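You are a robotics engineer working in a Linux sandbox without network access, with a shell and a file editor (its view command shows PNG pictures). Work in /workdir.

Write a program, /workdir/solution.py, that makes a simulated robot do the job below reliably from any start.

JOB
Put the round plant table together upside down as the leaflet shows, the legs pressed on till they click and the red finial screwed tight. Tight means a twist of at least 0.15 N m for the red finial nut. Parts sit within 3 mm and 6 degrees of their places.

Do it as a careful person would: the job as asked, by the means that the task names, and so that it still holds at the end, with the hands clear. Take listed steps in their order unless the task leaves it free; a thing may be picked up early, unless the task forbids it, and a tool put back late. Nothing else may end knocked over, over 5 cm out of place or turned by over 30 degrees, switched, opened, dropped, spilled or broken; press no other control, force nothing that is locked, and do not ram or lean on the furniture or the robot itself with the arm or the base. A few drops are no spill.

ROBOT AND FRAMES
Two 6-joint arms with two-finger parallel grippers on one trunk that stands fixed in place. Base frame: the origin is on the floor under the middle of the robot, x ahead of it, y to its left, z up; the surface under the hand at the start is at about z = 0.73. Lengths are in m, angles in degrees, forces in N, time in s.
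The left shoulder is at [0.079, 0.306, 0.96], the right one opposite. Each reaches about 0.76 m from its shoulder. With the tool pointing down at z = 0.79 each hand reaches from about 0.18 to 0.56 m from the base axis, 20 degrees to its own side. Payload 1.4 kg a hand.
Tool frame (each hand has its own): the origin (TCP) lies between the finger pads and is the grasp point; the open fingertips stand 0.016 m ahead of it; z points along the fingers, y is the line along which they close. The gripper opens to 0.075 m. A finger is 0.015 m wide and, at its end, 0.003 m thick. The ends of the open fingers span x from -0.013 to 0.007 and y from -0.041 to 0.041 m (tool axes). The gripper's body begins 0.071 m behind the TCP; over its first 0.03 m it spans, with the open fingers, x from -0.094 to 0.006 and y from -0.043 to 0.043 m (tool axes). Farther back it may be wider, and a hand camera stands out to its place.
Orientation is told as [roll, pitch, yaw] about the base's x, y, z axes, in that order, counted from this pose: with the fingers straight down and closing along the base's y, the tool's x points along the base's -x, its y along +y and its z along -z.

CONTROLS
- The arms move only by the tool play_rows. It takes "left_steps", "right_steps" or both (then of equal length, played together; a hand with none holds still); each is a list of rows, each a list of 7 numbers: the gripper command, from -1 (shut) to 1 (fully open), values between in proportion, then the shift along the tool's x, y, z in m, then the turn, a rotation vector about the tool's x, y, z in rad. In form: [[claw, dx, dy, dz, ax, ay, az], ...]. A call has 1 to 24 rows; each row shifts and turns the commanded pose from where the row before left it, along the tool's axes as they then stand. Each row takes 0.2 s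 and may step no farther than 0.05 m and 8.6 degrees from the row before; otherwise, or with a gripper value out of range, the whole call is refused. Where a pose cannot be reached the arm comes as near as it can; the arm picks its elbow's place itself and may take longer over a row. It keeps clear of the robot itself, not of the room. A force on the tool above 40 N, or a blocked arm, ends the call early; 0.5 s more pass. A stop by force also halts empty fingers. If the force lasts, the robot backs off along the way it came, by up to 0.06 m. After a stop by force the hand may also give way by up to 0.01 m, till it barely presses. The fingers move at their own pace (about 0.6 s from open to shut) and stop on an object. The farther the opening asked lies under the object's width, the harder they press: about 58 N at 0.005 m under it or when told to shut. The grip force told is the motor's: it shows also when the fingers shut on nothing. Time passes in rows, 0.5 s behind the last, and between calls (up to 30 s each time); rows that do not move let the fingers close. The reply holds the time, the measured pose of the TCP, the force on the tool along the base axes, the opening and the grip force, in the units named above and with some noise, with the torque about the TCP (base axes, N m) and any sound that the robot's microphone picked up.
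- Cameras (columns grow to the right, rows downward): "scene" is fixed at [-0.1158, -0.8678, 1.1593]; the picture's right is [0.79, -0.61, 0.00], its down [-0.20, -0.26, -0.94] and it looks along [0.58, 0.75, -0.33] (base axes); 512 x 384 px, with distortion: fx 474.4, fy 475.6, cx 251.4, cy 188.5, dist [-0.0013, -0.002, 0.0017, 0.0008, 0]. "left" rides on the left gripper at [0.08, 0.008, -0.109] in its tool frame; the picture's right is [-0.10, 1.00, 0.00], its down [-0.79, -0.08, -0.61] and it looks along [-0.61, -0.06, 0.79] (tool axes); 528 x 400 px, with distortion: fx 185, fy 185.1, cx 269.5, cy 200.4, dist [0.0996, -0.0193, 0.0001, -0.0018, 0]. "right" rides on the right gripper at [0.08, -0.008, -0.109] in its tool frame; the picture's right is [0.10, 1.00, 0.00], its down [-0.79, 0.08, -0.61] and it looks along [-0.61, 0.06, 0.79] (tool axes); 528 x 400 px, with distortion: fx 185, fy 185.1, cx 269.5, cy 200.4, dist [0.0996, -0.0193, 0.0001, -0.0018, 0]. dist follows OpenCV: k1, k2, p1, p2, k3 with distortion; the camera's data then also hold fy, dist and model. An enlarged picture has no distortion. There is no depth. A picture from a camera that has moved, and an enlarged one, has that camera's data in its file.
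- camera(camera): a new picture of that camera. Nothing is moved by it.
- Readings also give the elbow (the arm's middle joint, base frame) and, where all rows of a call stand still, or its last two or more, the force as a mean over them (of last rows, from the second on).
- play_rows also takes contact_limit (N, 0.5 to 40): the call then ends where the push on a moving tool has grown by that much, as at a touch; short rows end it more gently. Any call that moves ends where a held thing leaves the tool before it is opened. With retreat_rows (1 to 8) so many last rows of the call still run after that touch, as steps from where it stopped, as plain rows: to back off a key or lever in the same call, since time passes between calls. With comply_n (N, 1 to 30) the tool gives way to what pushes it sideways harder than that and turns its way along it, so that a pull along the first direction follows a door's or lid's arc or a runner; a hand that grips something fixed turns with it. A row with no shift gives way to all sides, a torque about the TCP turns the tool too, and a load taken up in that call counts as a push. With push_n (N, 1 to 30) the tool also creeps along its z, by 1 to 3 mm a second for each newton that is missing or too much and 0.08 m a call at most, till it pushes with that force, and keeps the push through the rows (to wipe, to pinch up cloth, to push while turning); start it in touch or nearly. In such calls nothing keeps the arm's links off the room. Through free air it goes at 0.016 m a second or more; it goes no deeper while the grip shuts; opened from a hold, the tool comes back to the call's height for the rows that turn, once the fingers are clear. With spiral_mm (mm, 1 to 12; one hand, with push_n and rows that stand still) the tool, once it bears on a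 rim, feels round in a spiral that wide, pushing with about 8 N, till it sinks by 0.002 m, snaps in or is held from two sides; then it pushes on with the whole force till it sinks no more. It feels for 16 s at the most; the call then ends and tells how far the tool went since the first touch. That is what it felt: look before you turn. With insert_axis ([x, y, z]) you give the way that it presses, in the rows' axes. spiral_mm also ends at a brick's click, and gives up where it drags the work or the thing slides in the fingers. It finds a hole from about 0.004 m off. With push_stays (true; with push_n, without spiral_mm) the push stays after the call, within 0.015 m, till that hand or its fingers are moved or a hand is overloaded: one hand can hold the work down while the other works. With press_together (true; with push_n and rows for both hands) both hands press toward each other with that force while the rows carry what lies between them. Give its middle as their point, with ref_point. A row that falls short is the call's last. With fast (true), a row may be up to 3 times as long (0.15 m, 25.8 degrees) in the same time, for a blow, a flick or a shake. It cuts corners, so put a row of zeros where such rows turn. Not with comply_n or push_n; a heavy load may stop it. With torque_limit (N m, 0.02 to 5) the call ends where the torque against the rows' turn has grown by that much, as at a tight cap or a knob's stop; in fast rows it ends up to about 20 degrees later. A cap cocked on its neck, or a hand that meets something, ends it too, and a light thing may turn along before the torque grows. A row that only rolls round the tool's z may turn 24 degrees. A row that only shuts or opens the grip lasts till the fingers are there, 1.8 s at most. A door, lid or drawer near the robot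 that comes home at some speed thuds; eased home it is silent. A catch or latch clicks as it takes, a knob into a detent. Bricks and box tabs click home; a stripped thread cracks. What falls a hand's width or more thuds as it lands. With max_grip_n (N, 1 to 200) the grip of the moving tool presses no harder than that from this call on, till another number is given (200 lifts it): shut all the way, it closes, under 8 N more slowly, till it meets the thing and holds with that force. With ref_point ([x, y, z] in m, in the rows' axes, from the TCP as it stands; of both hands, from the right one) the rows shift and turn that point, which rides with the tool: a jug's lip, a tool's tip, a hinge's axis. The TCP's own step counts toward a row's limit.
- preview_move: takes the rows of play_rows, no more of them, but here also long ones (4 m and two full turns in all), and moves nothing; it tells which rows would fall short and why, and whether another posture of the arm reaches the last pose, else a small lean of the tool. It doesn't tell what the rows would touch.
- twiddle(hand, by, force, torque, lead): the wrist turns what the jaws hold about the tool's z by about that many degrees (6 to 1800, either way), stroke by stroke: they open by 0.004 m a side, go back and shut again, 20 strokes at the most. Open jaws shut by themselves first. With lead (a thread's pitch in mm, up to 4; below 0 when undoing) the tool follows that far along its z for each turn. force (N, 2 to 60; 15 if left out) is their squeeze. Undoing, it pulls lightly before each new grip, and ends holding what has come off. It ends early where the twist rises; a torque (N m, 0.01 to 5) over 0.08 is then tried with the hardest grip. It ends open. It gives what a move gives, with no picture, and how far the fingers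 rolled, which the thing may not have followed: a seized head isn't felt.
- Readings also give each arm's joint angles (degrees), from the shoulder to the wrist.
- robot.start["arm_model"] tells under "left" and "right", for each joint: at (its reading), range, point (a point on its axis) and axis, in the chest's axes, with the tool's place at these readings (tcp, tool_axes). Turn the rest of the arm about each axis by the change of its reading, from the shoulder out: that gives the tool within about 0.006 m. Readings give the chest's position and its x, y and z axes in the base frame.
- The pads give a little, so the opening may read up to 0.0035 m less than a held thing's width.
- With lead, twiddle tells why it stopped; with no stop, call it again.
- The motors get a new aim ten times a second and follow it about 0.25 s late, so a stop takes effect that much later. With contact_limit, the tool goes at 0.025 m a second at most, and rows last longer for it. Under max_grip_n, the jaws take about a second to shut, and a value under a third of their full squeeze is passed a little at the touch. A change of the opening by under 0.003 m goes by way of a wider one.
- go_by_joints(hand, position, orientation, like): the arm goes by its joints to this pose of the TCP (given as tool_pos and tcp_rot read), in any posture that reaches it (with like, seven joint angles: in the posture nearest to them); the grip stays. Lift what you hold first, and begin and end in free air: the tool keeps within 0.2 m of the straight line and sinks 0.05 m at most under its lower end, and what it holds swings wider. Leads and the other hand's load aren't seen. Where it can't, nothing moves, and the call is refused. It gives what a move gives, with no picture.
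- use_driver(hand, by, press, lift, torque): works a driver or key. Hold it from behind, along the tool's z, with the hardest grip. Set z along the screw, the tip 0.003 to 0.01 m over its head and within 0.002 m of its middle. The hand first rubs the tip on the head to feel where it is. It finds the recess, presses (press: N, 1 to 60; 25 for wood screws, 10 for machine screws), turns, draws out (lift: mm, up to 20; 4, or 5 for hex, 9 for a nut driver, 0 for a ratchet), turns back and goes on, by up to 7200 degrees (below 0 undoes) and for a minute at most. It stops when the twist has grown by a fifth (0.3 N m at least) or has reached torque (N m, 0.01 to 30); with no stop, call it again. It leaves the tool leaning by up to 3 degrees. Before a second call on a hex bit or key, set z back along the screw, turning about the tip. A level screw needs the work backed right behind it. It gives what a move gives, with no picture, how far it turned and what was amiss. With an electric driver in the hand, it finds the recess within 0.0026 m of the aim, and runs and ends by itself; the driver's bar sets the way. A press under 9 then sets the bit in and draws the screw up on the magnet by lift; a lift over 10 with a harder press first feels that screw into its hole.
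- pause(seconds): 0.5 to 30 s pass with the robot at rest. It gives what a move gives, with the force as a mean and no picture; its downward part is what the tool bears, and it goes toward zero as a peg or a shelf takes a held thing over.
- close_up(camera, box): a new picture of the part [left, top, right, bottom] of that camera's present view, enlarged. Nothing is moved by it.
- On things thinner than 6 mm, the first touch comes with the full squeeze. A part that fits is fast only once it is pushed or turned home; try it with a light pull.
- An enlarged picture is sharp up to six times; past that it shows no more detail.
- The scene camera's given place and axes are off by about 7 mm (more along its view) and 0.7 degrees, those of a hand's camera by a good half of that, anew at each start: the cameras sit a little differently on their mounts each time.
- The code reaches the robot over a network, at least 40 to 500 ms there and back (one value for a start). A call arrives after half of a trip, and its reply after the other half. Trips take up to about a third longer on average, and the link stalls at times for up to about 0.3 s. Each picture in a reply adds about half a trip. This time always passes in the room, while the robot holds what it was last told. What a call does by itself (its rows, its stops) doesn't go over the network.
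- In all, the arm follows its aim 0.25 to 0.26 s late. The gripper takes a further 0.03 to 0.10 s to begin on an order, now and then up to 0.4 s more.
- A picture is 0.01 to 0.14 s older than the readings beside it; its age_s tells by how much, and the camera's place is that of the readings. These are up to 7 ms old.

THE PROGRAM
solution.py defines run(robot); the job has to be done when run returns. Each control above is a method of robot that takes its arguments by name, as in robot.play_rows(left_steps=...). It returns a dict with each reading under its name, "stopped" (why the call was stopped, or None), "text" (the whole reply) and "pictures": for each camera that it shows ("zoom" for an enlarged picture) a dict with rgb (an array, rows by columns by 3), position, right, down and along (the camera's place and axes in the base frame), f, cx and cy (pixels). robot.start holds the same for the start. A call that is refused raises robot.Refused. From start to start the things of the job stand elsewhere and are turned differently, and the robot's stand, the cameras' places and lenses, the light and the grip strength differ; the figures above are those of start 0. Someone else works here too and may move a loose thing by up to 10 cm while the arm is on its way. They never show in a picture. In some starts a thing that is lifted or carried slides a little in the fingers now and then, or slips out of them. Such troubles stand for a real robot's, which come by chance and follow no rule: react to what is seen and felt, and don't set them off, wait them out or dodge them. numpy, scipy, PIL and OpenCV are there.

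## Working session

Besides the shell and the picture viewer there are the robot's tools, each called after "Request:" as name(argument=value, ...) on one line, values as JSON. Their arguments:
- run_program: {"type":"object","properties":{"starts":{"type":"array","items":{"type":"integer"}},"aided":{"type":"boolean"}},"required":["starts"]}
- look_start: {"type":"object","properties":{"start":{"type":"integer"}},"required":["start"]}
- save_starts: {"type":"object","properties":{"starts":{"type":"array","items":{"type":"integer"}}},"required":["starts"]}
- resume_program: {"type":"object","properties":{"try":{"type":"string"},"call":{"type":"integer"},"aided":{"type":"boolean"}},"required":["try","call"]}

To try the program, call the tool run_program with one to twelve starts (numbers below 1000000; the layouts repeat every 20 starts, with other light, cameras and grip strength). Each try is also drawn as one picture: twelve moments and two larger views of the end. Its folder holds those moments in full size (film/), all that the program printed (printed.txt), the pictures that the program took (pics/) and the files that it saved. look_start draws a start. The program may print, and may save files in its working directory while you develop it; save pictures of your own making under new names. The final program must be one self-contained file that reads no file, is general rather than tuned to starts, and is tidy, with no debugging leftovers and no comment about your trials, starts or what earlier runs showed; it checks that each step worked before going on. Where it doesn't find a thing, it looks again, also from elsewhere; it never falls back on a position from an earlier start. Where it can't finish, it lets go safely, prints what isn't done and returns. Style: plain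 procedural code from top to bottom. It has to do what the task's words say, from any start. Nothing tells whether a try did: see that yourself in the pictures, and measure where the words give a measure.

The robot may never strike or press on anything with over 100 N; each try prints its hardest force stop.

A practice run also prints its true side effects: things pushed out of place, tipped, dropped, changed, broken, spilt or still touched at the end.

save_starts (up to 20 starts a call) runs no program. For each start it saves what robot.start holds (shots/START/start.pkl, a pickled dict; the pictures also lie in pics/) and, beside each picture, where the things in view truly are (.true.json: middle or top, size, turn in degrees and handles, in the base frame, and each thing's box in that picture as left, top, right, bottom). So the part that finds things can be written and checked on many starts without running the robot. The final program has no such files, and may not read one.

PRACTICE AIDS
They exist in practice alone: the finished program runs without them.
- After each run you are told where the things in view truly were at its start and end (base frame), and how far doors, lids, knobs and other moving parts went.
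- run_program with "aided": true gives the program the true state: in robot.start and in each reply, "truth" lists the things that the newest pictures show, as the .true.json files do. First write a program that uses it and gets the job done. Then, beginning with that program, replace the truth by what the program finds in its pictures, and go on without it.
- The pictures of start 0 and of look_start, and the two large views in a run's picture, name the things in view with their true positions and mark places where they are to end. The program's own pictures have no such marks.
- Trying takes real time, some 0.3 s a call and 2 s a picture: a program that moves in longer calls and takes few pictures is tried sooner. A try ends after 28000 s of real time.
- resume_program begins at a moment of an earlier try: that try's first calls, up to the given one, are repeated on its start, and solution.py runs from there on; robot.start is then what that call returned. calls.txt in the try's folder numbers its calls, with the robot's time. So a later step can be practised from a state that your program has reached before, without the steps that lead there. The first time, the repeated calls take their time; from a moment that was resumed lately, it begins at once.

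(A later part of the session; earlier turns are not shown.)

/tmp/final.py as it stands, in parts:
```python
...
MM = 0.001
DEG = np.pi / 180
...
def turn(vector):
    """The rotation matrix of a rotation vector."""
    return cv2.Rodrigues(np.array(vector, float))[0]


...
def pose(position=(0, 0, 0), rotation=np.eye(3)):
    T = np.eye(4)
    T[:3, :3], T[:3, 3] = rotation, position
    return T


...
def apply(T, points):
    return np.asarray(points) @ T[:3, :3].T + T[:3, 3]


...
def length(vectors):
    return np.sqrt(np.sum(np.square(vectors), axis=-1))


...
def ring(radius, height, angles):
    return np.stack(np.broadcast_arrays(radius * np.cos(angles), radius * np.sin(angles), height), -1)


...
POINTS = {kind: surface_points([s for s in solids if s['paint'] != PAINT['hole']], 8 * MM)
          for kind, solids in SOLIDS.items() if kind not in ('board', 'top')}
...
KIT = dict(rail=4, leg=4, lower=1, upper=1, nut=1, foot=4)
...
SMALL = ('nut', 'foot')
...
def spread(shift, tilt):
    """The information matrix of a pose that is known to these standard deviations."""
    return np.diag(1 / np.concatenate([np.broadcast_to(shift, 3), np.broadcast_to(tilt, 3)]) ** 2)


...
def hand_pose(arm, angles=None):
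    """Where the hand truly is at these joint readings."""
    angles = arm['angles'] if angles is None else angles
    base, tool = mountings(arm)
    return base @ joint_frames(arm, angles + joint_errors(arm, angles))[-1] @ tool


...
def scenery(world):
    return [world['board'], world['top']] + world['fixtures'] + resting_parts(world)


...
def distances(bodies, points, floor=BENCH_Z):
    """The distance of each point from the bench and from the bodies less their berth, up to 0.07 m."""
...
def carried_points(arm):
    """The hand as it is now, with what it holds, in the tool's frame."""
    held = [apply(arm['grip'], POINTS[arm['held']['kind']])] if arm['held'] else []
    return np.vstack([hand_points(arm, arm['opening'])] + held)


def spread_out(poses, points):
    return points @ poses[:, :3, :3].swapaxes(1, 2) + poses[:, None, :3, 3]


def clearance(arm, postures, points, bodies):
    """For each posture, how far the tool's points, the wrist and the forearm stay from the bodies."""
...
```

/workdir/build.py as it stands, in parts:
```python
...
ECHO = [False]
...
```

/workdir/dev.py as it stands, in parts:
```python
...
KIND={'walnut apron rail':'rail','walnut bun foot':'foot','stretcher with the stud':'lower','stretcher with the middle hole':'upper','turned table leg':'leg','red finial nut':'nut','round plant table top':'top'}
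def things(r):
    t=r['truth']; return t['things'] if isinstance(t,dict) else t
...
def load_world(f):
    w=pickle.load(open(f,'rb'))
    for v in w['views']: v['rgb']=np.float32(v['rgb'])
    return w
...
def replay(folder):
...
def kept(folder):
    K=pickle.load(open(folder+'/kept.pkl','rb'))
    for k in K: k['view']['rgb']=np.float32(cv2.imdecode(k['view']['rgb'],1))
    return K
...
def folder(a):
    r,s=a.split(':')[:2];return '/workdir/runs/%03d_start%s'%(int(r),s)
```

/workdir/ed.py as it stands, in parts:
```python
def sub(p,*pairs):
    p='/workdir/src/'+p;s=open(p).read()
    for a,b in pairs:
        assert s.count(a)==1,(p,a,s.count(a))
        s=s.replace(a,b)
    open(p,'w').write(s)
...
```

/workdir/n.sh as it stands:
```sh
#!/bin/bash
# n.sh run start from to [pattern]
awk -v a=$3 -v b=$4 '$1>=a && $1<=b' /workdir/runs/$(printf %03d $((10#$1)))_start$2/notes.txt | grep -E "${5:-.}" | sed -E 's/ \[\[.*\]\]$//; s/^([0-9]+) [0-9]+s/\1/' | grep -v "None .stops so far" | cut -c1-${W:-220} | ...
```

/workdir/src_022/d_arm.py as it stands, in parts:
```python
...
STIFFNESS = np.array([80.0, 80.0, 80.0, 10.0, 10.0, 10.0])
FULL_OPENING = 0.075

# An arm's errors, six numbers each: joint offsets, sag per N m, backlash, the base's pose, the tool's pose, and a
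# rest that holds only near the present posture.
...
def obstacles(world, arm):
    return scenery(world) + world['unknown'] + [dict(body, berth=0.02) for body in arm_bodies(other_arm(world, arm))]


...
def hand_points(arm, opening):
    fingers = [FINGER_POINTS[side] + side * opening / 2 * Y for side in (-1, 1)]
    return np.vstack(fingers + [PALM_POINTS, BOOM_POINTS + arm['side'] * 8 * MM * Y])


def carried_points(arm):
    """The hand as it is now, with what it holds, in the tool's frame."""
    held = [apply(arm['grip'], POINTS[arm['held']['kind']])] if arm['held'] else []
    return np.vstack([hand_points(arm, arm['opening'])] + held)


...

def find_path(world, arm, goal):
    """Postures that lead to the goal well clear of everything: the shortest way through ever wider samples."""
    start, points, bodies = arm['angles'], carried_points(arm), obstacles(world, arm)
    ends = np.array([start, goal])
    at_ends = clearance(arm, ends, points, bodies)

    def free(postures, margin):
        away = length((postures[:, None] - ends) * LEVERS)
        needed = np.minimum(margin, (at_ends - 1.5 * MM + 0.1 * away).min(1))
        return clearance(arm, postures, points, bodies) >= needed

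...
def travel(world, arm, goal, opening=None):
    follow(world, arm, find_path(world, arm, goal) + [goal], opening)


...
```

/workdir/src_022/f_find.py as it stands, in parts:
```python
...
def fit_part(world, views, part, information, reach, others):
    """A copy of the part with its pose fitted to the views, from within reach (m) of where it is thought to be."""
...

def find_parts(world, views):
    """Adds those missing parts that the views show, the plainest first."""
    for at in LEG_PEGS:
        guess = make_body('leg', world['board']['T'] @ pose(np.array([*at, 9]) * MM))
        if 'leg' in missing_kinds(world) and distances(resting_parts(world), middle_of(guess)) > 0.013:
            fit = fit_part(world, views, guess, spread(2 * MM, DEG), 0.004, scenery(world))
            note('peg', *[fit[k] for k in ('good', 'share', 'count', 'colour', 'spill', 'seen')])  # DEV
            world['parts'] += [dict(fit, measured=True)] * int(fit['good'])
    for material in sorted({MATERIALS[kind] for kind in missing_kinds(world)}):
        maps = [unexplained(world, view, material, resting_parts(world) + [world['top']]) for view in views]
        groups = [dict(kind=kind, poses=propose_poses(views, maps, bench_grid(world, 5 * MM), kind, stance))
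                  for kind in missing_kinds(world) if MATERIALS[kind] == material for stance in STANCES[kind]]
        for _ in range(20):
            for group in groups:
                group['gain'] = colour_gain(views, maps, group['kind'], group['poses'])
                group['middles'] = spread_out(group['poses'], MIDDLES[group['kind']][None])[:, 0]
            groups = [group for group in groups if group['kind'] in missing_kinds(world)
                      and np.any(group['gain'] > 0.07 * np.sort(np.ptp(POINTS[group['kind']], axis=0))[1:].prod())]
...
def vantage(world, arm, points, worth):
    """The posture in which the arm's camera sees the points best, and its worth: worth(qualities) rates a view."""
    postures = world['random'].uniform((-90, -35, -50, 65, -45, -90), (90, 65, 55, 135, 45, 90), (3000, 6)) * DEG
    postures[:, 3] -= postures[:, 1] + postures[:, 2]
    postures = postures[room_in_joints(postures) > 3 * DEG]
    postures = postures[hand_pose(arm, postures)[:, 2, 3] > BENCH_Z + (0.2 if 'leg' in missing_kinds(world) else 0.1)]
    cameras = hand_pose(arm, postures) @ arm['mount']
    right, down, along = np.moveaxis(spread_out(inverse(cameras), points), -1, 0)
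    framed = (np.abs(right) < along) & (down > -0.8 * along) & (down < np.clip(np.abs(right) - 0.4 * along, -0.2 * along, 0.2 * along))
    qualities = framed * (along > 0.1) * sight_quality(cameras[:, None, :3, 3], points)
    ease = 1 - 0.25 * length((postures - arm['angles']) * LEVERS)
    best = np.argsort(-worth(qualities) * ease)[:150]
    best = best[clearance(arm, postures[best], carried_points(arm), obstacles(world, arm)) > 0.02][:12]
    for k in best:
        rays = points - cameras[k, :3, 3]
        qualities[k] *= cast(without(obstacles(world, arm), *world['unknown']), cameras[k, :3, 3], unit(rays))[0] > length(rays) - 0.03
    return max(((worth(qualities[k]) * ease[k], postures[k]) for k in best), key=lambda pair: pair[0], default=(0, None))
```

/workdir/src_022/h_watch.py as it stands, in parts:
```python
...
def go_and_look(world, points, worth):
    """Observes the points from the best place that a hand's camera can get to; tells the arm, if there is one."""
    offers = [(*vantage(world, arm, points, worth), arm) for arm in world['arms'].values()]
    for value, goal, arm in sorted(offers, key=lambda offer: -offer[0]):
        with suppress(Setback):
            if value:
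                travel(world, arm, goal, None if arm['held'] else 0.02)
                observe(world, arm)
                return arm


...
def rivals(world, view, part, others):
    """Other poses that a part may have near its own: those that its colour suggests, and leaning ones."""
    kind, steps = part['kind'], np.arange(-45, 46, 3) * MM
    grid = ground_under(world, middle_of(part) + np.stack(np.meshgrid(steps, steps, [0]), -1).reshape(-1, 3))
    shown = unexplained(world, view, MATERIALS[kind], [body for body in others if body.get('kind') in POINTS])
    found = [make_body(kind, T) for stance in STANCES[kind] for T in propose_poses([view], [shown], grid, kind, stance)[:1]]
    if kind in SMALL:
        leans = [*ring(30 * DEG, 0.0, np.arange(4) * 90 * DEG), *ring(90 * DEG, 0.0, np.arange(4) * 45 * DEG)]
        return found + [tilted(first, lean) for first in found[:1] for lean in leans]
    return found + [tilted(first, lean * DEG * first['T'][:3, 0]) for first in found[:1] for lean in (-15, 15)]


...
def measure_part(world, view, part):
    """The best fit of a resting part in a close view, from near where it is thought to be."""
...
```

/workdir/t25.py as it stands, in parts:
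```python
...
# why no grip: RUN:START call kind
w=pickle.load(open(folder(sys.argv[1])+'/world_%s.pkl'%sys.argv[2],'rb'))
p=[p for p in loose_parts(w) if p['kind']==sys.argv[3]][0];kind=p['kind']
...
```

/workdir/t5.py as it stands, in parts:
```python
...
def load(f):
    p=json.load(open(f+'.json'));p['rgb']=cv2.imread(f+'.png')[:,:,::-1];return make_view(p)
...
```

```bash
cd /workdir && W=230 H=50 ./n.sh 023 84 205 234 'examine|=====|plan|locate|forget|SETB'; grep -n "peg" runs/023_start84/notes.txt | head -12; grep "find leg <[45]" runs/023_start84/notes.txt | head; cat kv.py; python3 kv.py 023:84:218,224,230,233
```

```text
213 locate left [-0.1 -0.0 -0.8|0.06 0.05 -0.02] 0.872 659 0.303
213 ===== leg <490.6 142.3 740.5 yaw 0.1 tilt 0.2>
213 plan leg 2.18 2
215 locate left [0.2 0.0 -0.1|0.03 0.07 0.21] 0.868 224 0.325
216 locate left [0.1 0.0 -0.5|0.05 0.08 -0.07] 0.891 297 0.206
216 examine leg <490.6 142.3 740.5 yaw 0.1 tilt 0.2> -> leg <493.4 135.2 738.6 yaw -0.1 tilt 1.5> False 0.258 36.9 -0.282 0 1 0 [0.197 0.197 0.178 0.256]
217 locate left [0.0 -0.0 -0.0|0.00 0.01 -0.01] 0.89 297 0.142
217 examine leg <490.6 142.3 740.5 yaw 0.1 tilt 0.2> -> leg <492.9 135.2 739.3 yaw -0.8 tilt 1.6> False 0.267 38.9 -0.296 0.0225 1 0 [0.18 0.18 0.153 0.174]
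219 locate left [-0.5 0.1 -0.1|-0.07 0.08 0.03] 0.875 278 0.362
220 locate left [-1.0 -0.2 0.2|0.01 -0.18 0.00] 0.892 175 0.228
220 examine leg <490.6 142.3 740.5 yaw 0.1 tilt 0.2> -> leg <492.8 138.4 739.9 yaw 2.4 tilt 3.9> True 0.617 149 0.313 0 1 0 [0.69 0.69 0.594 0.599 0.599 0.538 0.476 0.0861 0.0738 0.592 0.474 0.395]
220 SETBACK the leg is not seen where it was
220 ===== leg <490.8 80.9 740.9 yaw 0.1 tilt 1.1>
220 plan leg 2.18 2
222 locate left [-0.3 -0.1 -0.3|0.08 0.12 0.06] 0.889 315 0.289
223 locate left [-0.2 0.2 -0.1|0.05 0.01 -0.02] 0.872 438 0.187
223 examine leg <490.8 80.9 740.9 yaw 0.1 tilt 1.1> -> leg <498.9 85.9 741.2 yaw -3.0 tilt 3.5> False 0.5 56.5 0.107 0.145 0.7 0 [0.326 0.326 0.254 0.285 0.298 0.12 0.126 0.0458 0.0564 0.221]
225 locate left [-0.1 -0.0 0.0|-0.06 -0.24 0.02] 0.889 134 0.335
226 locate left [-0.4 0.5 0.0|-0.14 -0.05 -0.11] 0.862 129 0.197
226 examine leg <490.8 80.9 740.9 yaw 0.1 tilt 1.1> -> leg <490.6 80.1 739.1 yaw 1.5 tilt 0.3> True 0.877 125 0.245 0 1 0 [1.01 1.01 1.01 1.01 1.01 0.162 0.17 0.00646 -0.00861 1.01 0.764 0.497]
226 SETBACK the leg is not seen where it was
226 ===== leg <492.8 138.4 739.9 yaw 2.4 tilt 3.9>
226 plan leg 2.17 2
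228 locate left [-0.2 -0.3 0.1|-0.02 0.07 0.06] 0.876 297 0.282
229 locate left [-0.4 0.1 -0.2|0.04 -0.03 -0.03] 0.838 277 0.185
229 examine leg <492.8 138.4 739.9 yaw 2.4 tilt 3.9> -> leg <491.2 119.7 891.3 yaw 3.1 tilt 169.3> False 0.387 87.1 -0.3 0.0652 1 1 [0.161 0.161 0.165 0.341]
230 locate left [-0.1 -0.1 0.1|0.03 -0.02 -0.00] 0.845 276 0.14
230 examine leg <492.8 138.4 739.9 yaw 2.4 tilt 3.9> -> leg <490.8 122.6 893.4 yaw 3.1 tilt 168.7> False 0.382 89.1 -0.211 0.0892 1 1 [0.199 0.199 0.189 0.337]
232 locate left [0.2 -1.3 -0.2|-0.12 -0.08 -0.03] 0.886 168 0.305
233 locate left [-0.6 0.1 -0.5|0.09 -0.14 -0.06] 0.891 102 0.173
233 examine leg <492.8 138.4 739.9 yaw 2.4 tilt 3.9> -> leg <491.2 140.5 740.2 yaw 2.7 tilt 5.1> False 0.364 61.4 -0.0583 0.157 1 0 [0.148 0.148 0.14 -0.0149]
233 forget leg <492.8 138.4 739.9 yaw 2.4 tilt 3.9> True
233 SETBACK the leg is not seen where it was
234 locate left [-0.0 -0.2 -0.1|0.01 -0.01 0.03] 0.829 172 0.151
10:4 3s peg True 0.839 110 0.331 0.19 1
11:4 3s peg True 0.867 89.3 0.4 0.205 1
12:4 3s peg True 0.855 65 0.453 0.238 1
13:4 3s peg True 0.842 61.5 0.249 0.221 0.95
325:236 295s peg False 0.568 47.2 -0.264 0.0941 1
326:236 295s peg False 0.424 25.4 -0.722 0.098 1
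327:236 295s peg False 0.35 6.99 -0.73 0.0417 0.486
350:238 300s peg False 0.568 47.2 -0.264 0.0941 1
351:238 300s peg False 0.424 25.4 -0.722 0.098 1
352:238 300s peg False 0.35 6.99 -0.73 0.0417 0.486
375:240 305s peg False 0.568 47.2 -0.264 0.0941 1
376:240 305s peg False 0.343 25.1 -0.79 0.0656 1
250 331s find leg <484.9 113.1 740.1 yaw -1.8 tilt 3.3> False 0.518 70.5 0.134 0.151 1 0
250 331s find leg <476.0 97.9 739.3 yaw 0.3 tilt 2.5> False 0.518 69.9 0.148 0.165 0.964 0
250 331s find leg <498.6 125.9 738.6 yaw -1.2 tilt 2.0> False 0.461 59.5 0.161 0.279 1 0
252 337s find leg <490.3 124.7 739.8 yaw -1.6 tilt 4.2> False 0.602 55.4 0.301 0.175 0.943 0
252 337s find leg <490.4 139.7 737.8 yaw 10.2 tilt 8.6> True 0.681 60.6 0.365 0.0833 0.986 0
260 346s find leg <502.4 134.3 737.1 yaw 5.2 tilt 3.0> False 0.427 79.8 0.159 0.172 1 0
264 360s find leg <585.4 469.7 728.9 yaw 0.9 tilt 1.4> False 0.66 37 0.0152 0.419 0.886 0
266 368s find leg <585.4 469.7 728.9 yaw 0.9 tilt 1.4> False 0.66 37 0.0152 0.419 0.886 0
268 376s find leg <592.1 485.8 728.9 yaw 0.2 tilt 1.4> False 0.635 29.2 0.366 0.49 0.893 0
268 376s find leg <589.9 479.3 729.1 yaw -0.8 tilt 1.4> False 0.637 28 0.312 0.51 0.9 0
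from dev import *
ims=[]
for a in sys.argv[1:]:
    K=kept(folder(a))
    for c in map(int,a.split(':')[2].split(',')): ims.append(show_kept(K[c] if c<0 else min(K,key=lambda k:abs(k['call']-c))))
save(ims,min(3,len(ims)))
```

View /workdir/v/m.png

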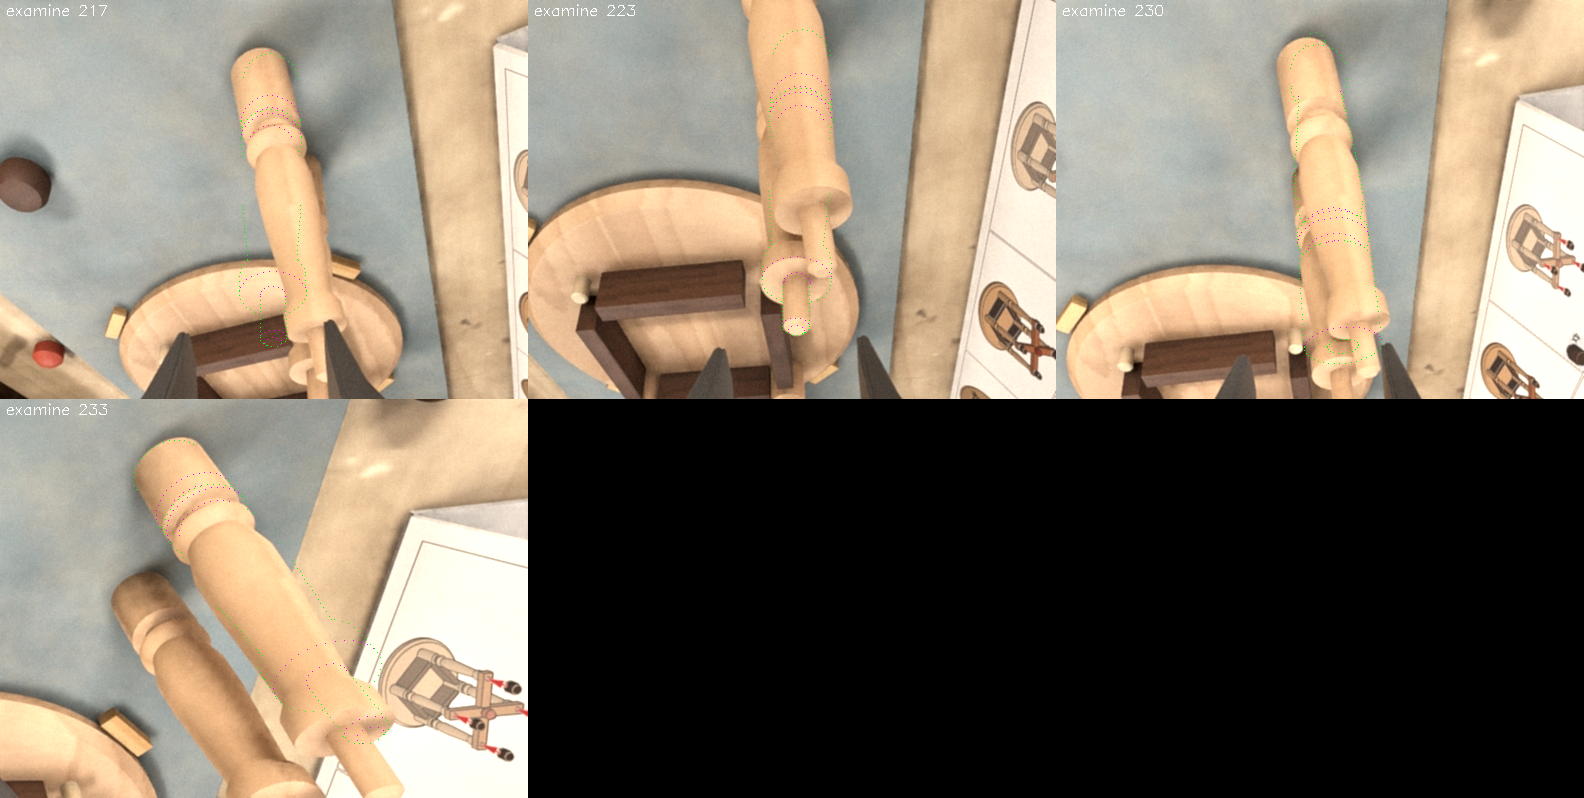

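```bash
cd /workdir && cat dev.py t19.py | head -120; python3 t19.py 023:84 212 216 leg | cut -c1-400
```

```text
import glob,pickle,time,sys,json
import os
if os.path.exists("/workdir/v/m.png"): os.remove("/workdir/v/m.png")
exec(compile(''.join(open(f).read() for f in sorted(glob.glob('/workdir/src/[a-y]_*.py'))),'/workdir/build.py','exec'))
open('/workdir/build.py','w').write(''.join(open(f).read() for f in sorted(glob.glob('/workdir/src/[a-y]_*.py'))))
np.set_printoptions(precision=2,suppress=True,linewidth=200)
KIND={'walnut apron rail':'rail','walnut bun foot':'foot','stretcher with the stud':'lower','stretcher with the middle hole':'upper','turned table leg':'leg','red finial nut':'nut','round plant table top':'top'}
def things(r):
    t=r['truth']; return t['things'] if isinstance(t,dict) else t
def true_board(tr):
    t=([t for t in tr if t['name'].endswith('table top')]+[dict(centre=[.405,-.09],yaw=-90)])[0]
    return pose([*t['centre'][:2],0.73],turn(Z*(t['yaw']+90)*DEG))
def tw(t): return np.r_[t[:3]/MM,t[3:]/DEG]
def overlay(view,bodies,others=[],sc=2,sp=3,gain=1):
    im=cv2.resize(np.clip(view['rgb'][:,:,::-1]*gain,0,255).astype(np.uint8),None,fx=sc,fy=sc,interpolation=cv2.INTER_CUBIC)
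    e=visible_edges(view,bodies,others,sp)
    for p,o in zip(e['pixels'],e['outline']):
        p=np.round((p+0.5)*sc-0.5).astype(int); im[p[1],p[0]]=(0,255,0) if o else (255,0,255)
    return im
def save(ims,n=3,name='v/m.png'):
    H=max(i.shape[0] for i in ims); W=max(i.shape[1] for i in ims)
    o=[cv2.copyMakeBorder(i,0,H-i.shape[0],0,W-i.shape[1],0) for i in ims]
    while len(o)%n: o.append(o[0]*0)
    cv2.imwrite('/workdir/'+name,np.vstack([np.hstack(o[i:i+n]) for i in range(0,len(o),n)]))
def tool(r,h):
    a=np.array(r[h+'_tcp_rot'])*DEG
    return pose(r[h+'_tool_pos'],turn(a[2]*Z)@turn(a[1]*Y)@turn(a[0]*X)@np.diag([-1.,1,-1]))
import types
def truths(s):
    out=[]
    for c in ('scene','left','right'):
        for t in json.load(open(f'/workdir/shots/{s}/pics/000_{c}.true.json'))['things']:
            if t['name'] in KIND and not any(o['centre']==t['centre'] for o in out): out.append(t)
    return out
def start_world(s):
    st=pickle.load(open(f'/workdir/shots/{s}/start.pkl','rb'))
    w=make_world(types.SimpleNamespace(start=st));get_bearings(w);return w
HALF=dict(rail=15,foot=9.8,nut=9,leg=78,lower=9.5,upper=6)
def true_bodies(tr,w=None):
    D=np.eye(4) if w is None else w['board']['T']@inverse(true_board(tr));out=[]
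    for t in tr:
        k=KIND.get(t['name'],'top')
        if k=='top': continue
        tilt=t.get('tilt',0);R=turn(t['yaw']*DEG*Z)@turn((tilt if tilt>80 else 0)*DEG*X)
        out.append(make_body(k,D@pose(t['centre'],R)@pose(-HALF[k]*MM*Z),tilt=tilt))
    return out
def mapim(w,v):
    m=material_maps(w,v);im=np.zeros(v['rgb'].shape)
    for n,c in dict(walnut=(0,255,0),red=(0,0,255),cherry=(255,0,255),beech=(255,200,100)).items(): im+=((m[n]+1)/2*(m[n]!=0))[...,None]*c
    im[m['red']==0]=60
    return im.clip(0,255).astype(np.uint8)
def load_world(f):
    w=pickle.load(open(f,'rb'))
    for v in w['views']: v['rgb']=np.float32(v['rgb'])
    return w
def compare(w,s):
    P=true_bodies(truths(s%20),w);out=[];used=[]
    for p in P:
        c=[q for q in w['parts'] if q['kind']==p['kind']]
        q=min(c,key=lambda q:length(middle_of(q)-middle_of(p)),default=None)
        e=99 if q is None else length(middle_of(q)-middle_of(p))/MM
        if e>15: out.append('MISS %s(%d,%d)'%(p['kind'],*middle_of(p)[:2]*1000));continue
        used.append(q);tl=np.arccos(q['T'][2,2])/DEG
        if e>3 or abs(tl-p['tilt'])>8: out.append('%s(%d,%d) e%.0f T%d/%d'%(p['kind'],*middle_of(p)[:2]*1000,e,tl,p['tilt']))
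    return '; '.join(out+['FALSE %s%s'%(q['kind'],fmt(q['T'])) for q in without(w['parts'],*used)])
def replay(folder):
    st,log=pickle.load(open(folder+'/log.pkl','rb'));arms={n:make_arm(st,n) for n in HANDS};out=[]
    nom={n:dict(a,errors=np.zeros((6,6))) for n,a in arms.items()};cmd={n:a['read'] for n,a in arms.items()}
    for i,(n,k,r,t) in enumerate(log,1):
        if isinstance(r,str): continue
        h=k.get('hand') or ('left' if 'left_steps' in k else 'right' if 'right_steps' in k else k.get('camera'))
        if h not in arms: continue
        a=arms[h];aims=[]
        if n=='go_by_joints': cmd[h]=joint_frames(a,a['angles'])[-1]
        for row in k.get(h+'_steps',[]):
            cmd[h]=cmd[h]@nudged(np.eye(4),np.array(row[1:]));aims.append(posture_for(nom[h],cmd[h]))
        before=a['angles']
        if h+'_tcp_rot' not in r: continue
        read_arm(a,r)
        if r['stopped']: cmd[h]=a['read']
        out.append(dict(i=i,name=n,hand=h,aims=aims,aim=posture_for(nom[h],cmd[h]),angles=a['angles'],before=before,clock=r['clock']))
    return out
def kept(folder):
    K=pickle.load(open(folder+'/kept.pkl','rb'))
    for k in K: k['view']['rgb']=np.float32(cv2.imdecode(k['view']['rgb'],1))
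    return K
def show_kept(k,sc=1,gain=1.3):
    v=k['view'];B=[k['best']] if 'best' in k else []
    if k['tag']!='examine': B+=[b for b in k['scenery'] if b.get('kind')=='top' or 'place' in b]
    im=overlay(v,B,v['hands'],sc=sc,sp=5,gain=gain);cv2.putText(im,'%s %d'%(k['tag'],k['call']),(5,15),0,0.5,(255,255,255));return im
def folder(a):
    r,s=a.split(':')[:2];return '/workdir/runs/%03d_start%s'%(int(r),s)
from dev import *
st,log=pickle.load(open(folder(sys.argv[1])+'/log.pkl','rb'))
a,b=map(int,sys.argv[2:4])
for i,(n,k,r,t) in enumerate(log,1):
    if a<=i<=b and not isinstance(r,str):
        h=k.get('hand') or ('left' if 'left_steps' in k else 'right' if 'right_steps' in k else k.get('camera'))
        if h+'_tool_pos' in r: print(i,n,h,len(k.get(h+'_steps',[])),r[h+'_tool_pos'],r[h+'_tcp_rot'],r[h+'_joint angles'],r[h+'_opening'],r[h+'_wrist_force'])
        if len(sys.argv)>4 and 'truth' in r and n!='play_rows':
            for t in things(r):
                if sys.argv[4]==KIND.get(t['name']): print('   ',i,{k:v for k,v in t.items() if k not in('name','box','size')})
212 play_rows left 6 [0.3444, -0.1241, 0.95] [-0.6, -23.3, -88.2] [54.4, 49.3, 0.0, 41.3, 70.1, 76.8, -31.6] 0.0366 [3.8, -5.4, 0.4]
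    213 {'centre': [0.465, -0.15, 0.833], 'yaw': -61.0, 'tilt': 0, 'foot_top_z': [0.755, 0.911]}
    213 {'centre': [0.345, -0.15, 0.833], 'yaw': 105.0, 'tilt': 0, 'foot_top_z': [0.755, 0.911]}
    213 {'centre': [0.495, 0.122, 0.818], 'yaw': -91.0, 'tilt': 15, 'foot_top_z': [0.738, 0.897]}
    213 {'centre': [0.49, 0.079, 0.817], 'yaw': -90.0, 'tilt': 0, 'foot_top_z': [0.739, 0.895]}
214 play_rows left 11 [0.4944, 0.171, 0.9289] [-1.1, -22.4, -103.2] [13.7, 44.7, 0.0, 53.2, 83.0, 67.6, -89.9] 0.0366 [4.7, -0.6, 0.6]
    215 {'centre': [0.465, -0.15, 0.833], 'yaw': -61.0, 'tilt': 0, 'foot_top_z': [0.755, 0.911]}
    215 {'centre': [0.345, -0.15, 0.833], 'yaw': 105.0, 'tilt': 0, 'foot_top_z': [0.755, 0.911]}
    215 {'centre': [0.495, 0.122, 0.818], 'yaw': -91.0, 'tilt': 15, 'foot_top_z': [0.738, 0.897]}
    215 {'centre': [0.49, 0.079, 0.817], 'yaw': -90.0, 'tilt': 0, 'foot_top_z': [0.739, 0.895]}
    216 {'centre': [0.465, -0.15, 0.833], 'yaw': -61.0, 'tilt': 0, 'foot_top_z': [0.755, 0.911]}
    216 {'centre': [0.345, -0.15, 0.833], 'yaw': 105.0, 'tilt': 0, 'foot_top_z': [0.755, 0.911]}
    216 {'centre': [0.495, 0.122, 0.818], 'yaw': -91.0, 'tilt': 15, 'foot_top_z': [0.738, 0.897]}
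    216 {'centre': [0.49, 0.079, 0.817], 'yaw': -90.0, 'tilt': 0, 'foot_top_z': [0.739, 0.895]}
```

```bash
cd /workdir && cat > t43.py <<'EOF'
# report unintended changes of loose parts (truth) over a run: tilt of legs on pegs
from dev import *
for a in sys.argv[1:]:
    st,log=pickle.load(open(a+'/log.pkl','rb'));last={}
    for i,(n,k,r,t) in enumerate(log,1):
        if isinstance(r,str) or 'truth' not in r: continue
        for t in things(r):
            if KIND.get(t['name'])=='leg' and t['centre'][2]<0.822:
                key=round((t['centre'][1]-0.079)/0.062)
                if abs(t['tilt']-last.get(key,0))>=2: print(a,i,n,t['centre'],t['tilt'])
                last[key]=t['tilt']
EOF
python3 t43.py runs/023_* runs/022_* runs/020_* 2>&1 | head -30; W=200 ./n.sh 023 84 130 213 '=====|plan|closed|grip|TEXT' 
```

```text
runs/023_start84 21 play_rows [0.498, 0.12, 0.817] 18
runs/023_start84 24 play_rows [0.495, 0.122, 0.818] 15
runs/023_start84 277 play_rows [0.504, 0.121, 0.817] 19
runs/022_start74 160 play_rows [0.495, 0.136, 0.818] 5
runs/022_start74 161 play_rows [0.49, 0.141, 0.817] 0
runs/020_start19 260 play_rows [0.492, 0.263, 0.817] 2
runs/020_start19 261 play_rows [0.49, 0.264, 0.817] 0
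133 closed 12.2 59 [-0.8 0.3 -1.9|-0.06 -0.65 0.12]
135 grip [-2.4 0.1 2.6|-0.00 -2.43 -0.04] 0.923 [0.996] 89.5 12.2
135 grip purchase 148 False
135 plan rail 1 1
139 grip [-0.0 -0.0 0.0|0.01 -0.07 0.00] 0.913 [1.05] 89.5 12.2
144 grip [-0.8 0.1 1.2|0.38 -0.88 0.21] 0.919 [1.08] 55.2 12.2
148 ===== leg <489.8 267.6 740.4 yaw 0.1 tilt 0.7>
148 plan leg 2.49 2
159 closed 22.6 60.6 [-1.0 -0.5 -1.5|-1.04 -0.34 0.12]
161 grip [0.1 0.0 -0.9|-0.86 1.00 0.68] 0.855 [0.859 0.858 0.463 0.858 0.477 0.475] 132 22.6
161 grip purchase 45 False
161 plan leg 1.35 1
168 grip [-0.2 -0.0 0.5|0.08 0.63 -0.07] 0.866 [1.03 1.03 0.676 0.644 0.69 0.64] 124 22.6
178 TEXT play_rows None [heard: snap]
182 ===== leg <490.6 204.8 739.9 yaw 0.1 tilt 0.2>
182 plan leg 2.18 2
191 closed 22.6 60.3 [0.1 0.1 -0.9|-0.01 -0.02 -0.06]
193 grip [-0.2 -0.1 -0.1|0.57 0.02 -0.24] 0.866 [0.932 0.932 0.932 0.931 0.541 0.381] 133 22.6
193 grip purchase 60.8 False
193 plan leg 1.12 1
199 grip [-0.1 -0.0 -0.0|-0.17 0.15 0.07] 0.863 [1.07 1.07 0.781 0.653 0.656 0.594] 110 22.6
209 TEXT play_rows None [heard: snap]
213 ===== leg <490.6 142.3 740.5 yaw 0.1 tilt 0.2>
213 plan leg 2.18 2
```

```bash
cd /workdir && python3 t19.py 023:84 16 25 | cut -c1-200;  W=200 ./n.sh 023 84 16 25 'examine|locate|TEXT|forget|search';  python3 t19.py 023:84 275 278 | cut -c1-200; ls runs/023_start84 runs/023_start84/pics | head -40; python3 - <<'EOF'
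import pickle
st,log=pickle.load(open('/workdir/runs/023_start84/log.pkl','rb'))
for i in range(18,26):
    n,k,r,t=log[i-1]; print(i,n,r['clock'],[ (t['centre'],t['tilt']) for t in (r['truth']['things'] if isinstance(r['truth'],dict) else r['truth']) if 'leg' in t['name'] and abs(t['centre'][1]-.13)<.03])
EOF
```

```text
21 play_rows left 15 [0.4992, 0.1081, 0.895] [30.6, 5.8, -89.6] [35.2, 33.7, 0.0, 88.3, 35.1, 111.5, -60.4] 0.02 [0.3, -0.3, 4.1]
24 play_rows left 24 [0.1914, 0.486, 1.001] [-0.3, 0.0, 54.9] [-55.0, 0.0, 0.0, 99.8, 80.2, 89.7, -0.1] 0.02 [1.8, 2.3, 0.4]
25 play_rows left 1 [0.1914, 0.4861, 1.001] [-0.3, 0.0, 54.9] [-55.0, 0.0, 0.0, 99.8, 80.2, 89.7, -0.1] 0.02 [1.4, 2.2, 0.7]
16 locate right [0.2 -0.1 -0.5|0.08 -0.05 0.05] 0.924 46.2 0.185
16 examine rail <221.9 -238.3 735.0 yaw 18.8 tilt 5.9> -> rail <221.7 -236.9 733.9 yaw 18.6 tilt 6.2> True 0.908 137 0.898 0.00559 1 0 [1.2 0.557]
17 locate right [-0.4 -0.5 -0.4|0.07 -0.12 -0.02] 0.878 285 0.16
17 examine rail <486.6 -246.0 739.2 yaw 17.5 tilt 0.2> -> rail <489.3 -244.1 736.5 yaw 17.0 tilt 0.8> True 0.923 77.5 0.953 0 1 0 [1.3 0.638]
18 locate left [0.2 0.2 -1.3|-0.15 0.02 -0.00] 0.92 12.9 0.617
18 locate left [1.1 1.2 -7.2|-0.89 0.12 -0.01] 0.923 12.9 0.617
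18 examine foot <346.1 133.9 739.0 yaw -0.0 tilt 0.2> -> foot <346.5 134.4 739.8 yaw -0.0 tilt 0.5> True 0.925 46.3 0.951 0 1 0 [1.28 0.531]
19 locate left [-0.0 -0.7 1.2|0.17 -0.02 -0.03] 0.912 124 0.617
19 examine foot <257.8 250.3 739.0 yaw 0.0 tilt 0.3> -> foot <257.8 251.5 741.7 yaw 0.2 tilt 0.4> True 0.925 55.5 0.919 0 1 0 [1.27 0.624]
20 locate left [1.0 0.7 -3.3|-0.38 0.17 -0.05] 0.891 172 0.569
20 examine foot <498.9 337.3 730.3 yaw -0.0 tilt 0.1> -> foot <498.7 336.9 729.9 yaw 0.1 tilt 0.6> True 0.925 45.3 0.909 0 1 0 [1.26 0.637]
22 locate left [5.9 0.6 2.1|0.88 -0.66 0.28] 0.862 124 2.26
23 locate left [0.0 -0.1 -0.0|0.01 0.01 -0.01] 0.924 42.5 0.266
23 examine foot <581.9 177.3 730.1 yaw -0.0 tilt 0.1> -> foot <581.8 175.9 730.0 yaw 0.1 tilt 0.2> True 0.924 53.6 0.947 0 1 0 [1.28 0.726]
23 search []
275 play_rows left 6 [0.4804, 0.0895, 0.8936] [-0.9, -22.6, -57.4] [24.8, 36.9, 0.0, 75.3, 49.0, 77.3, -30.6] 0.0355 [0.0, -0.2, 0.4]
276 play_rows left 1 [0.4817, 0.0887, 0.894] [-0.8, -22.9, -57.4] [24.8, 36.9, 0.0, 75.3, 48.7, 77.3, -30.6] 0.0355 [0.5, 0.6, 0.0]
277 play_rows left 7 [0.4935, 0.0792, 0.8801] [0.1, -24.0, -57.7] [25.3, 39.7, 0.0, 74.2, 45.5, 77.6, -30.0] 0.0355 [3.6, -2.1, 1.9]
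278 play_rows left 1 [0.4856, 0.0805, 0.8711] [-1.3, -22.8, -57.2] [25.4, 39.9, 0.0, 75.6, 45.5, 77.1, -29.9] 0.0355 [-5.0, 2.7, -1.1]
runs/023_start84:
calls.txt
film
film.png
kept.pkl
log.pkl
notes.txt
pics
printed.txt
solution.py
world_125.pkl
world_148.pkl
world_182.pkl
world_213.pkl
world_220.pkl
world_226.pkl
world_23.pkl
world_233.pkl
world_303.pkl
world_337.pkl
world_371.pkl
world_405.pkl
world_440.pkl
world_474.pkl
world_508.pkl
world_75.pkl
world_99.pkl

runs/023_start84/pics:
000_left.json
000_left.png
000_right.json
000_right.png
000_scene.json
000_scene.png
001_zoom.json
001_zoom.png
002_zoom.json
002_zoom.png
005_zoom.jsonTraceback (most recent call last):
  File "<stdin>", line 4, in <module>
KeyError: 'clock'
```

```bash
cd /workdir && cat > t44.py <<'EOF'
# clearance along the commanded aims of a call, with a later calibration
from dev import *
f=folder(sys.argv[1]);call=int(sys.argv[2]);w=load_world(f+'/world_%s.pkl'%sys.argv[3])
r=[r for r in replay(f) if r['i']==call][0];arm=w['arms'][r['hand']]
P=np.array([r['before'],*r['aims'],r['angles']]);pts=carried_points(arm)
c=clearance(arm,P,pts,scenery(w));H=hand_pose(arm,P);d=distances(scenery(w),spread_out(H,pts))
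for p,ci,h,di in zip(P,c,H,d): print((p/DEG).round(0),'%.1f'%(ci/MM),(h[:3,3]/MM).round(0),(pts[di.argmin()]/MM).round(0))
print(arm['errors'][0]/DEG)
EOF
python3 t44.py 023:84 21 23; python3 t44.py 023:84 21 213
```

```text
[17.  7. 13. 71.  1. 17.] 32.0 [301. 392. 958.] [ -6. -10.  16.]
[13.  9. 11. 69.  3. 20.] 32.0 [321. 385. 955.] [ -6. -10.  16.]
[ 9. 11.  9. 67.  4. 23.] 32.0 [342. 376. 953.] [ -6. -10.  16.]
[ 5. 13.  8. 65.  6. 25.] 32.0 [362. 364. 951.] [ -6. -10.  16.]
[ 1. 15.  6. 63.  7. 28.] 32.0 [382. 349. 949.] [ -6. -10.  16.]
[-3. 17.  4. 61.  9. 31.] 32.0 [402. 332. 947.] [ -6. -10.  16.]
[-7. 19.  3. 59. 11. 34.] 32.0 [420. 313. 945.] [ -6. -10.  16.]
[-11.  21.   1.  57.  12.  37.] 32.0 [437. 291. 944.] [ -6. -10.  16.]
[-15.  22.  -1.  56.  14.  40.] 32.0 [453. 266. 942.] [ -6. -10.  16.]
[-19.  24.  -3.  54.  15.  43.] 32.0 [466. 239. 941.] [ -6. -13.  16.]
[-22.  27.  -2.  50.  16.  46.] 19.3 [476. 216. 929.] [ -6. -10.  16.]
[-25.  29.  -2.  46.  17.  50.] 11.0 [483. 191. 916.] [ 6. 10. 16.]
[-29.  31.  -2.  43.  19.  53.] 4.7 [489. 165. 904.] [-18. -10.   1.]
[-32.  33.  -1.  39.  20.  57.] -4.0 [492. 139. 891.] [ -6. -13.  16.]
[-35.  35.  -1.  36.  21.  61.] 1.1 [493. 112. 879.] [-26. -11.  -7.]
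[-35.  35.  -1.  36.  21.  61.] 1.1 [493. 112. 879.] [-26. -11.  -7.]
[-35.  34.  -2.  35.  22.  60.] 1.7 [500. 110. 896.] [-26. -11.  -7.]
[ 0.06 -0.23 -1.08  0.54 -0.44  1.07]
[17.  7. 13. 71.  1. 17.] 32.0 [302. 391. 957.] [ -6. -18.  16.]
[13.  9. 11. 69.  3. 20.] 32.0 [322. 384. 955.] [ -6. -18.  16.]
[ 9. 11.  9. 67.  4. 23.] 32.0 [342. 374. 952.] [ -6. -18.  16.]
[ 5. 13.  8. 65.  6. 25.] 32.0 [363. 362. 950.] [ -6. -18.  16.]
[ 1. 15.  6. 63.  7. 28.] 32.0 [383. 348. 948.] [ -6. -18.  16.]
[-3. 17.  4. 61.  9. 31.] 32.0 [402. 331. 946.] [ -6. -18.  16.]
[-7. 19.  3. 59. 11. 34.] 32.0 [420. 311. 944.] [ -6. -18.  16.]
[-11.  21.   1.  57.  12.  37.] 32.0 [437. 289. 943.] [ -6. -18.  16.]
[-15.  22.  -1.  56.  14.  40.] 32.0 [452. 264. 941.] [ -6. -18.  16.]
[-19.  24.  -3.  54.  15.  43.] 32.0 [465. 237. 940.] [ -6. -18.  16.]
[-22.  27.  -2.  50.  16.  46.] 32.0 [475. 214. 927.] [-29. -26. -11.]
[-25.  29.  -2.  46.  17.  50.] 28.1 [483. 189. 915.] [-26. -19.  -7.]
[-29.  31.  -2.  43.  19.  53.] 8.2 [488. 164. 903.] [ -6. -18.  16.]
[-32.  33.  -1.  39.  20.  57.] -2.6 [491. 137. 890.] [  6. -18.  16.]
[-35.  35.  -1.  36.  21.  61.] 7.5 [492. 110. 878.] [-22. -19.  -3.]
[-35.  35.  -1.  36.  21.  61.] 7.5 [492. 110. 878.] [-22. -19.  -3.]
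[-35.  34.  -2.  35.  22.  60.] 6.1 [499. 108. 895.] [-16. -23.   3.]
[ 0.17  0.74 -1.27  0.36 -0.42  1.26]
```

```bash
cd /workdir && python3 - <<'EOF'
from ed import *
sub('d_arm.py', ('''def carried_points(arm):
    """The hand as it is now, with what it holds, in the tool's frame."""
    held = [apply(arm['grip'], POINTS[arm['held']['kind']])] if arm['held'] else []
    return np.vstack([hand_points(arm, arm['opening'])] + held)''', '''def carried_points(arm, opening=None):
    """The hand with what it holds, in the tool's frame; empty fingers both as they are and at an opening to come."""
    if arm['held']:
        return np.vstack([hand_points(arm, arm['opening']), apply(arm['grip'], POINTS[arm['held']['kind']])])
    return np.unique(np.vstack([hand_points(arm, arm['opening']), hand_points(arm, opening or arm['opening'])]), axis=0)'''),
("def find_path(world, arm, goal):", "def find_path(world, arm, goal, opening):"),
("start, points, bodies = arm['angles'], carried_points(arm), obstacles(world, arm)", "start, points, bodies = arm['angles'], carried_points(arm, opening), obstacles(world, arm)"),
("find_path(world, arm, goal) + [goal]", "find_path(world, arm, goal, opening) + [goal]"),
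("FULL_OPENING = 0.075\n", "FULL_OPENING = 0.075\nIDLE_OPENING = 0.02\n"))
sub('f_find.py', ("carried_points(arm), obstacles(world, arm)) > 0.02]", "carried_points(arm, IDLE_OPENING), obstacles(world, arm)) > 0.025]"),
('''            fit = fit_part(world, views, guess, spread(2 * MM, DEG), 0.004, scenery(world))
''', '''            fit = fit_part(world, views, guess, spread(2 * MM, DEG), 0.004, scenery(world))
            if not fit['good']:
                fit = max((fit_part(world, views, leg, spread(2 * MM, 5 * DEG), 0.007, scenery(world))
                           for leg in leaning(guess)), key=lambda fit: fit['merit'])
'''),
('''def find_parts(world, views):''', '''def leaning(leg):
    """Copies of a leg that lean on its peg to all sides."""
    return [dict(leg, T=pose(leg['T'][:3, 3], turn(lean))) for lean in ring(13 * DEG, 0.0, np.arange(8) * 45 * DEG)]


def find_parts(world, views):'''))
sub('h_watch.py', ("None if arm['held'] else 0.02)", "None if arm['held'] else IDLE_OPENING)"),
('''    if kind in SMALL:
        leans''', '''    if kind == 'leg':
        return found + leaning(part)
    if kind in SMALL:
        leans'''))
EOF
cat > t45.py <<'EOF'
from dev import *
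ECHO[0]=True
a=sys.argv[1];K=kept(folder(a));w=load_world(sorted(glob.glob(folder(a)+'/world_*.pkl'))[0])
for c in map(int,a.split(':')[2].split(',')):
    k=[k for k in K if k['call']==c and k['tag']=='examine'][0]
    S=k['scenery'];w.update(board=S[0],top=S[1],parts=[b for b in S if b.get('kind') in KIT],gains=k['gains'])
    for arm in w['arms'].values(): arm['held']=None
    part=min(w['parts'],key=lambda p:length(p['T'][:3,3]-k['part']['T'][:3,3]))
    measure_part(w,k['view'],part)
EOF
export OMP_NUM_THREADS=1; python3 t45.py 023:84:216,220,229,233 | cut -c1-170
for s in 83 86 89 90 92 98; do grep -H SETBACK runs/023_start$s/notes.txt | cut -c10-100; done
```

```text
0 0s examine leg <490.6 142.3 740.5 yaw 0.1 tilt 0.2> -> leg <489.9 143.2 742.7 yaw 1.7 tilt 15.3> True 0.847 159 -0.14 0 0.986 0 [0.197 0.197 0.178 0.69 0.692 0.398 0.45
0 0s examine leg <490.6 142.3 740.5 yaw 0.1 tilt 0.2> -> leg <489.5 144.0 743.2 yaw 1.7 tilt 15.6> True 0.852 198 0.269 0 1 0 [0.69 0.69 0.594 0.599 0.599 0.538 0.476 0.8
0 0s examine leg <492.8 138.4 739.9 yaw 2.4 tilt 3.9> -> leg <490.9 157.2 737.9 yaw -0.5 tilt 1.7> False 0.359 37.3 -0.39 0 1 0 [0.161 0.161 0.165 0.0133 0.00496 -0.133 -
0 0s examine leg <492.8 138.4 739.9 yaw 2.4 tilt 3.9> -> leg <490.1 143.1 742.6 yaw 1.8 tilt 15.4> True 0.871 172 -0.021 0 1 0 [0.148 0.148 0.14 0.755 0.753 -0.0306 0.046
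start83/notes.txt:336 564s SETBACK the right arm was stopped in row 1 (right hand): the for
start83/notes.txt:458 750s SETBACK the upper does not go on
start83/notes.txt:516 843s SETBACK the fingers do not get down to the nut
start86/notes.txt:295 371s SETBACK the leg does not go on
start86/notes.txt:347 443s SETBACK the lower slipped out of the fingers
start86/notes.txt:418 545s SETBACK the fingers do not get down to the nut
start86/notes.txt:617 937s SETBACK no grip leads the foot to its place
start89/notes.txt:409 502s SETBACK the upper does not go on
start89/notes.txt:593 833s SETBACK the fingers missed the foot
start90/notes.txt:41 66s SETBACK the right arm was out of reach
start90/notes.txt:119 171s SETBACK the fingers do not get down to the rail
start90/notes.txt:121 177s SETBACK the right arm was out of reach
start92/notes.txt:303 465s SETBACK no grip leads the upper to its place
start92/notes.txt:699 1201s SETBACK the fingers do not get down to the foot
start92/notes.txt:712 1220s SETBACK the fingers do not get down to the foot
start92/notes.txt:726 1238s SETBACK the fingers do not get down to the foot
start98/notes.txt:482 832s SETBACK the fingers do not get down to the foot
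start98/notes.txt:592 976s SETBACK the foot does not go on
start98/notes.txt:666 1106s SETBACK the fingers do not get down to the foot
start98/notes.txt:680 1128s SETBACK the fingers do not get down to the foot
start98/notes.txt:806 1290s SETBACK the foot does not go on
```

```bash
cd /workdir && export OMP_NUM_THREADS=1; W=150 ./n.sh 023 83 322 337 'plan|home|press|TEXT|closed|grip '; python3 t19.py 023:83 332 336 | cut -c1-170; echo; for x in "83 516" "86 418" "90 119" "92 699" "92 712" "92 726" "98 482" "98 666" "98 680"; do set -- $x; echo "-- $x"; W=130 ./n.sh 023 $1 $(($2-7)) $2 'home' | tail -4; done
```

```text
323 plan lower 4.57 110
329   home 0 (-1.4 -1.0 1.9) 1.39
330   home 1 (-1.2 -0.5 -0.7) 0.696
331   home 0 (1.8 0.0 3.6) 2.11
332   home 1 (1.7 -0.1 3.3) 1.99
333   home 2 (2.1 -0.0 3.2) 1.97
334   home 3 (2.2 -0.3 3.4) 2.08
335 TEXT play_rows stopped in row 1 (right hand): the force on the tool passed its limit at 40 N (the readings are from after the stop); the commanded
336 plan lower 4.91 100
332 play_rows right 1 [0.2031, -0.2956, 0.7521] [17.3, 2.3, 84.8] [14.3, 20.8, 0.0, 146.9, 29.3, 86.4, -70.7] 0.036 [0.9, -0.7, 9.9]
333 play_rows right 1 [0.2034, -0.2956, 0.7521] [17.5, 2.3, 84.9] [14.3, 21.1, 0.0, 146.6, 29.6, 86.4, -70.8] 0.036 [0.0, 1.1, 12.3]
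334 play_rows right 1 [0.2036, -0.2958, 0.7523] [17.8, 2.8, 85.1] [14.5, 21.5, 0.0, 146.2, 30.1, 86.7, -70.7] 0.036 [0.4, 1.9, 13.3]
335 play_rows right 1 [0.2055, -0.2956, 0.7519] [17.5, 2.8, 85.1] [14.5, 21.7, 0.0, 146.0, 29.8, 86.8, -70.7] 0.0243 [0.8, -0.6, 2.0]
336 go_by_joints right 0 [0.2026, -0.2955, 0.7534] [18.3, 3.0, 85.0] [14.5, 21.7, 0.0, 145.9, 30.7, 86.6, -70.5] 0.0257 [-0.5, -0.8, 1.5]

-- 83 516
510   home 0 (-1.9 3.4 4.2) 2.8
511   home 1 (-1.4 3.1 4.1) 2.63
512   home 2 (-1.1 3.2 4.1) 2.64
513   home 3 (-1.1 3.2 4.0) 2.62
-- 86 418
412   home 0 (1.9 2.7 3.9) 2.53
413   home 1 (1.9 2.4 3.7) 2.39
414   home 2 (2.2 2.5 3.4) 2.33
415   home 3 (2.1 2.4 3.5) 2.33
-- 90 119
113   home 0 (3.2 -1.3 6.8) 4.03
114   home 1 (-3.3 -0.2 -5.0) 3.09
115   home 2 (-3.2 0.2 -4.1) 2.6
116   home 3 (3.3 -0.4 5.8) 3.49
-- 92 699
693   home 0 (10.9 -3.6 14.6) 9.31
694   home 1 (10.4 -3.2 14.5) 9.14
695   home 2 (5.2 -1.9 8.0) 4.97
696   home 3 (9.1 -2.8 12.6) 7.98
-- 92 712
706   home 0 (4.7 -0.3 8.0) 4.83
707   home 1 (2.9 -0.4 5.2) 3.13
708   home 2 (2.9 -0.6 5.2) 3.13
709   home 3 (4.1 -0.8 5.7) 3.58
-- 92 726
720   home 0 (8.0 -1.2 10.6) 6.72
721   home 1 (4.8 -0.7 6.0) 3.86
722   home 2 (4.6 -0.6 5.5) 3.59
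723   home 3 (4.3 -0.6 5.7) 3.63
-- 98 482
476   home 0 (-7.6 -0.3 0.2) 3.06
477   home 1 (-7.2 0.4 0.4) 2.88
478   home 2 (-7.0 0.4 0.2) 2.82
479   home 3 (-7.0 0.4 0.2) 2.8
-- 98 666
660   home 0 (-6.1 -0.6 1.6) 2.63
661   home 1 (-6.0 -0.7 1.0) 2.49
662   home 2 (-6.8 -0.4 -0.6) 2.77
663   home 3 (-5.9 -0.4 -0.1) 2.39
-- 98 680
674   home 0 (-5.4 -1.7 1.2) 2.36
675   home 1 (-5.5 -1.7 1.2) 2.39
676   home 2 (-5.4 -1.7 1.2) 2.36
677   home 3 (-5.4 -1.5 1.2) 2.33
```

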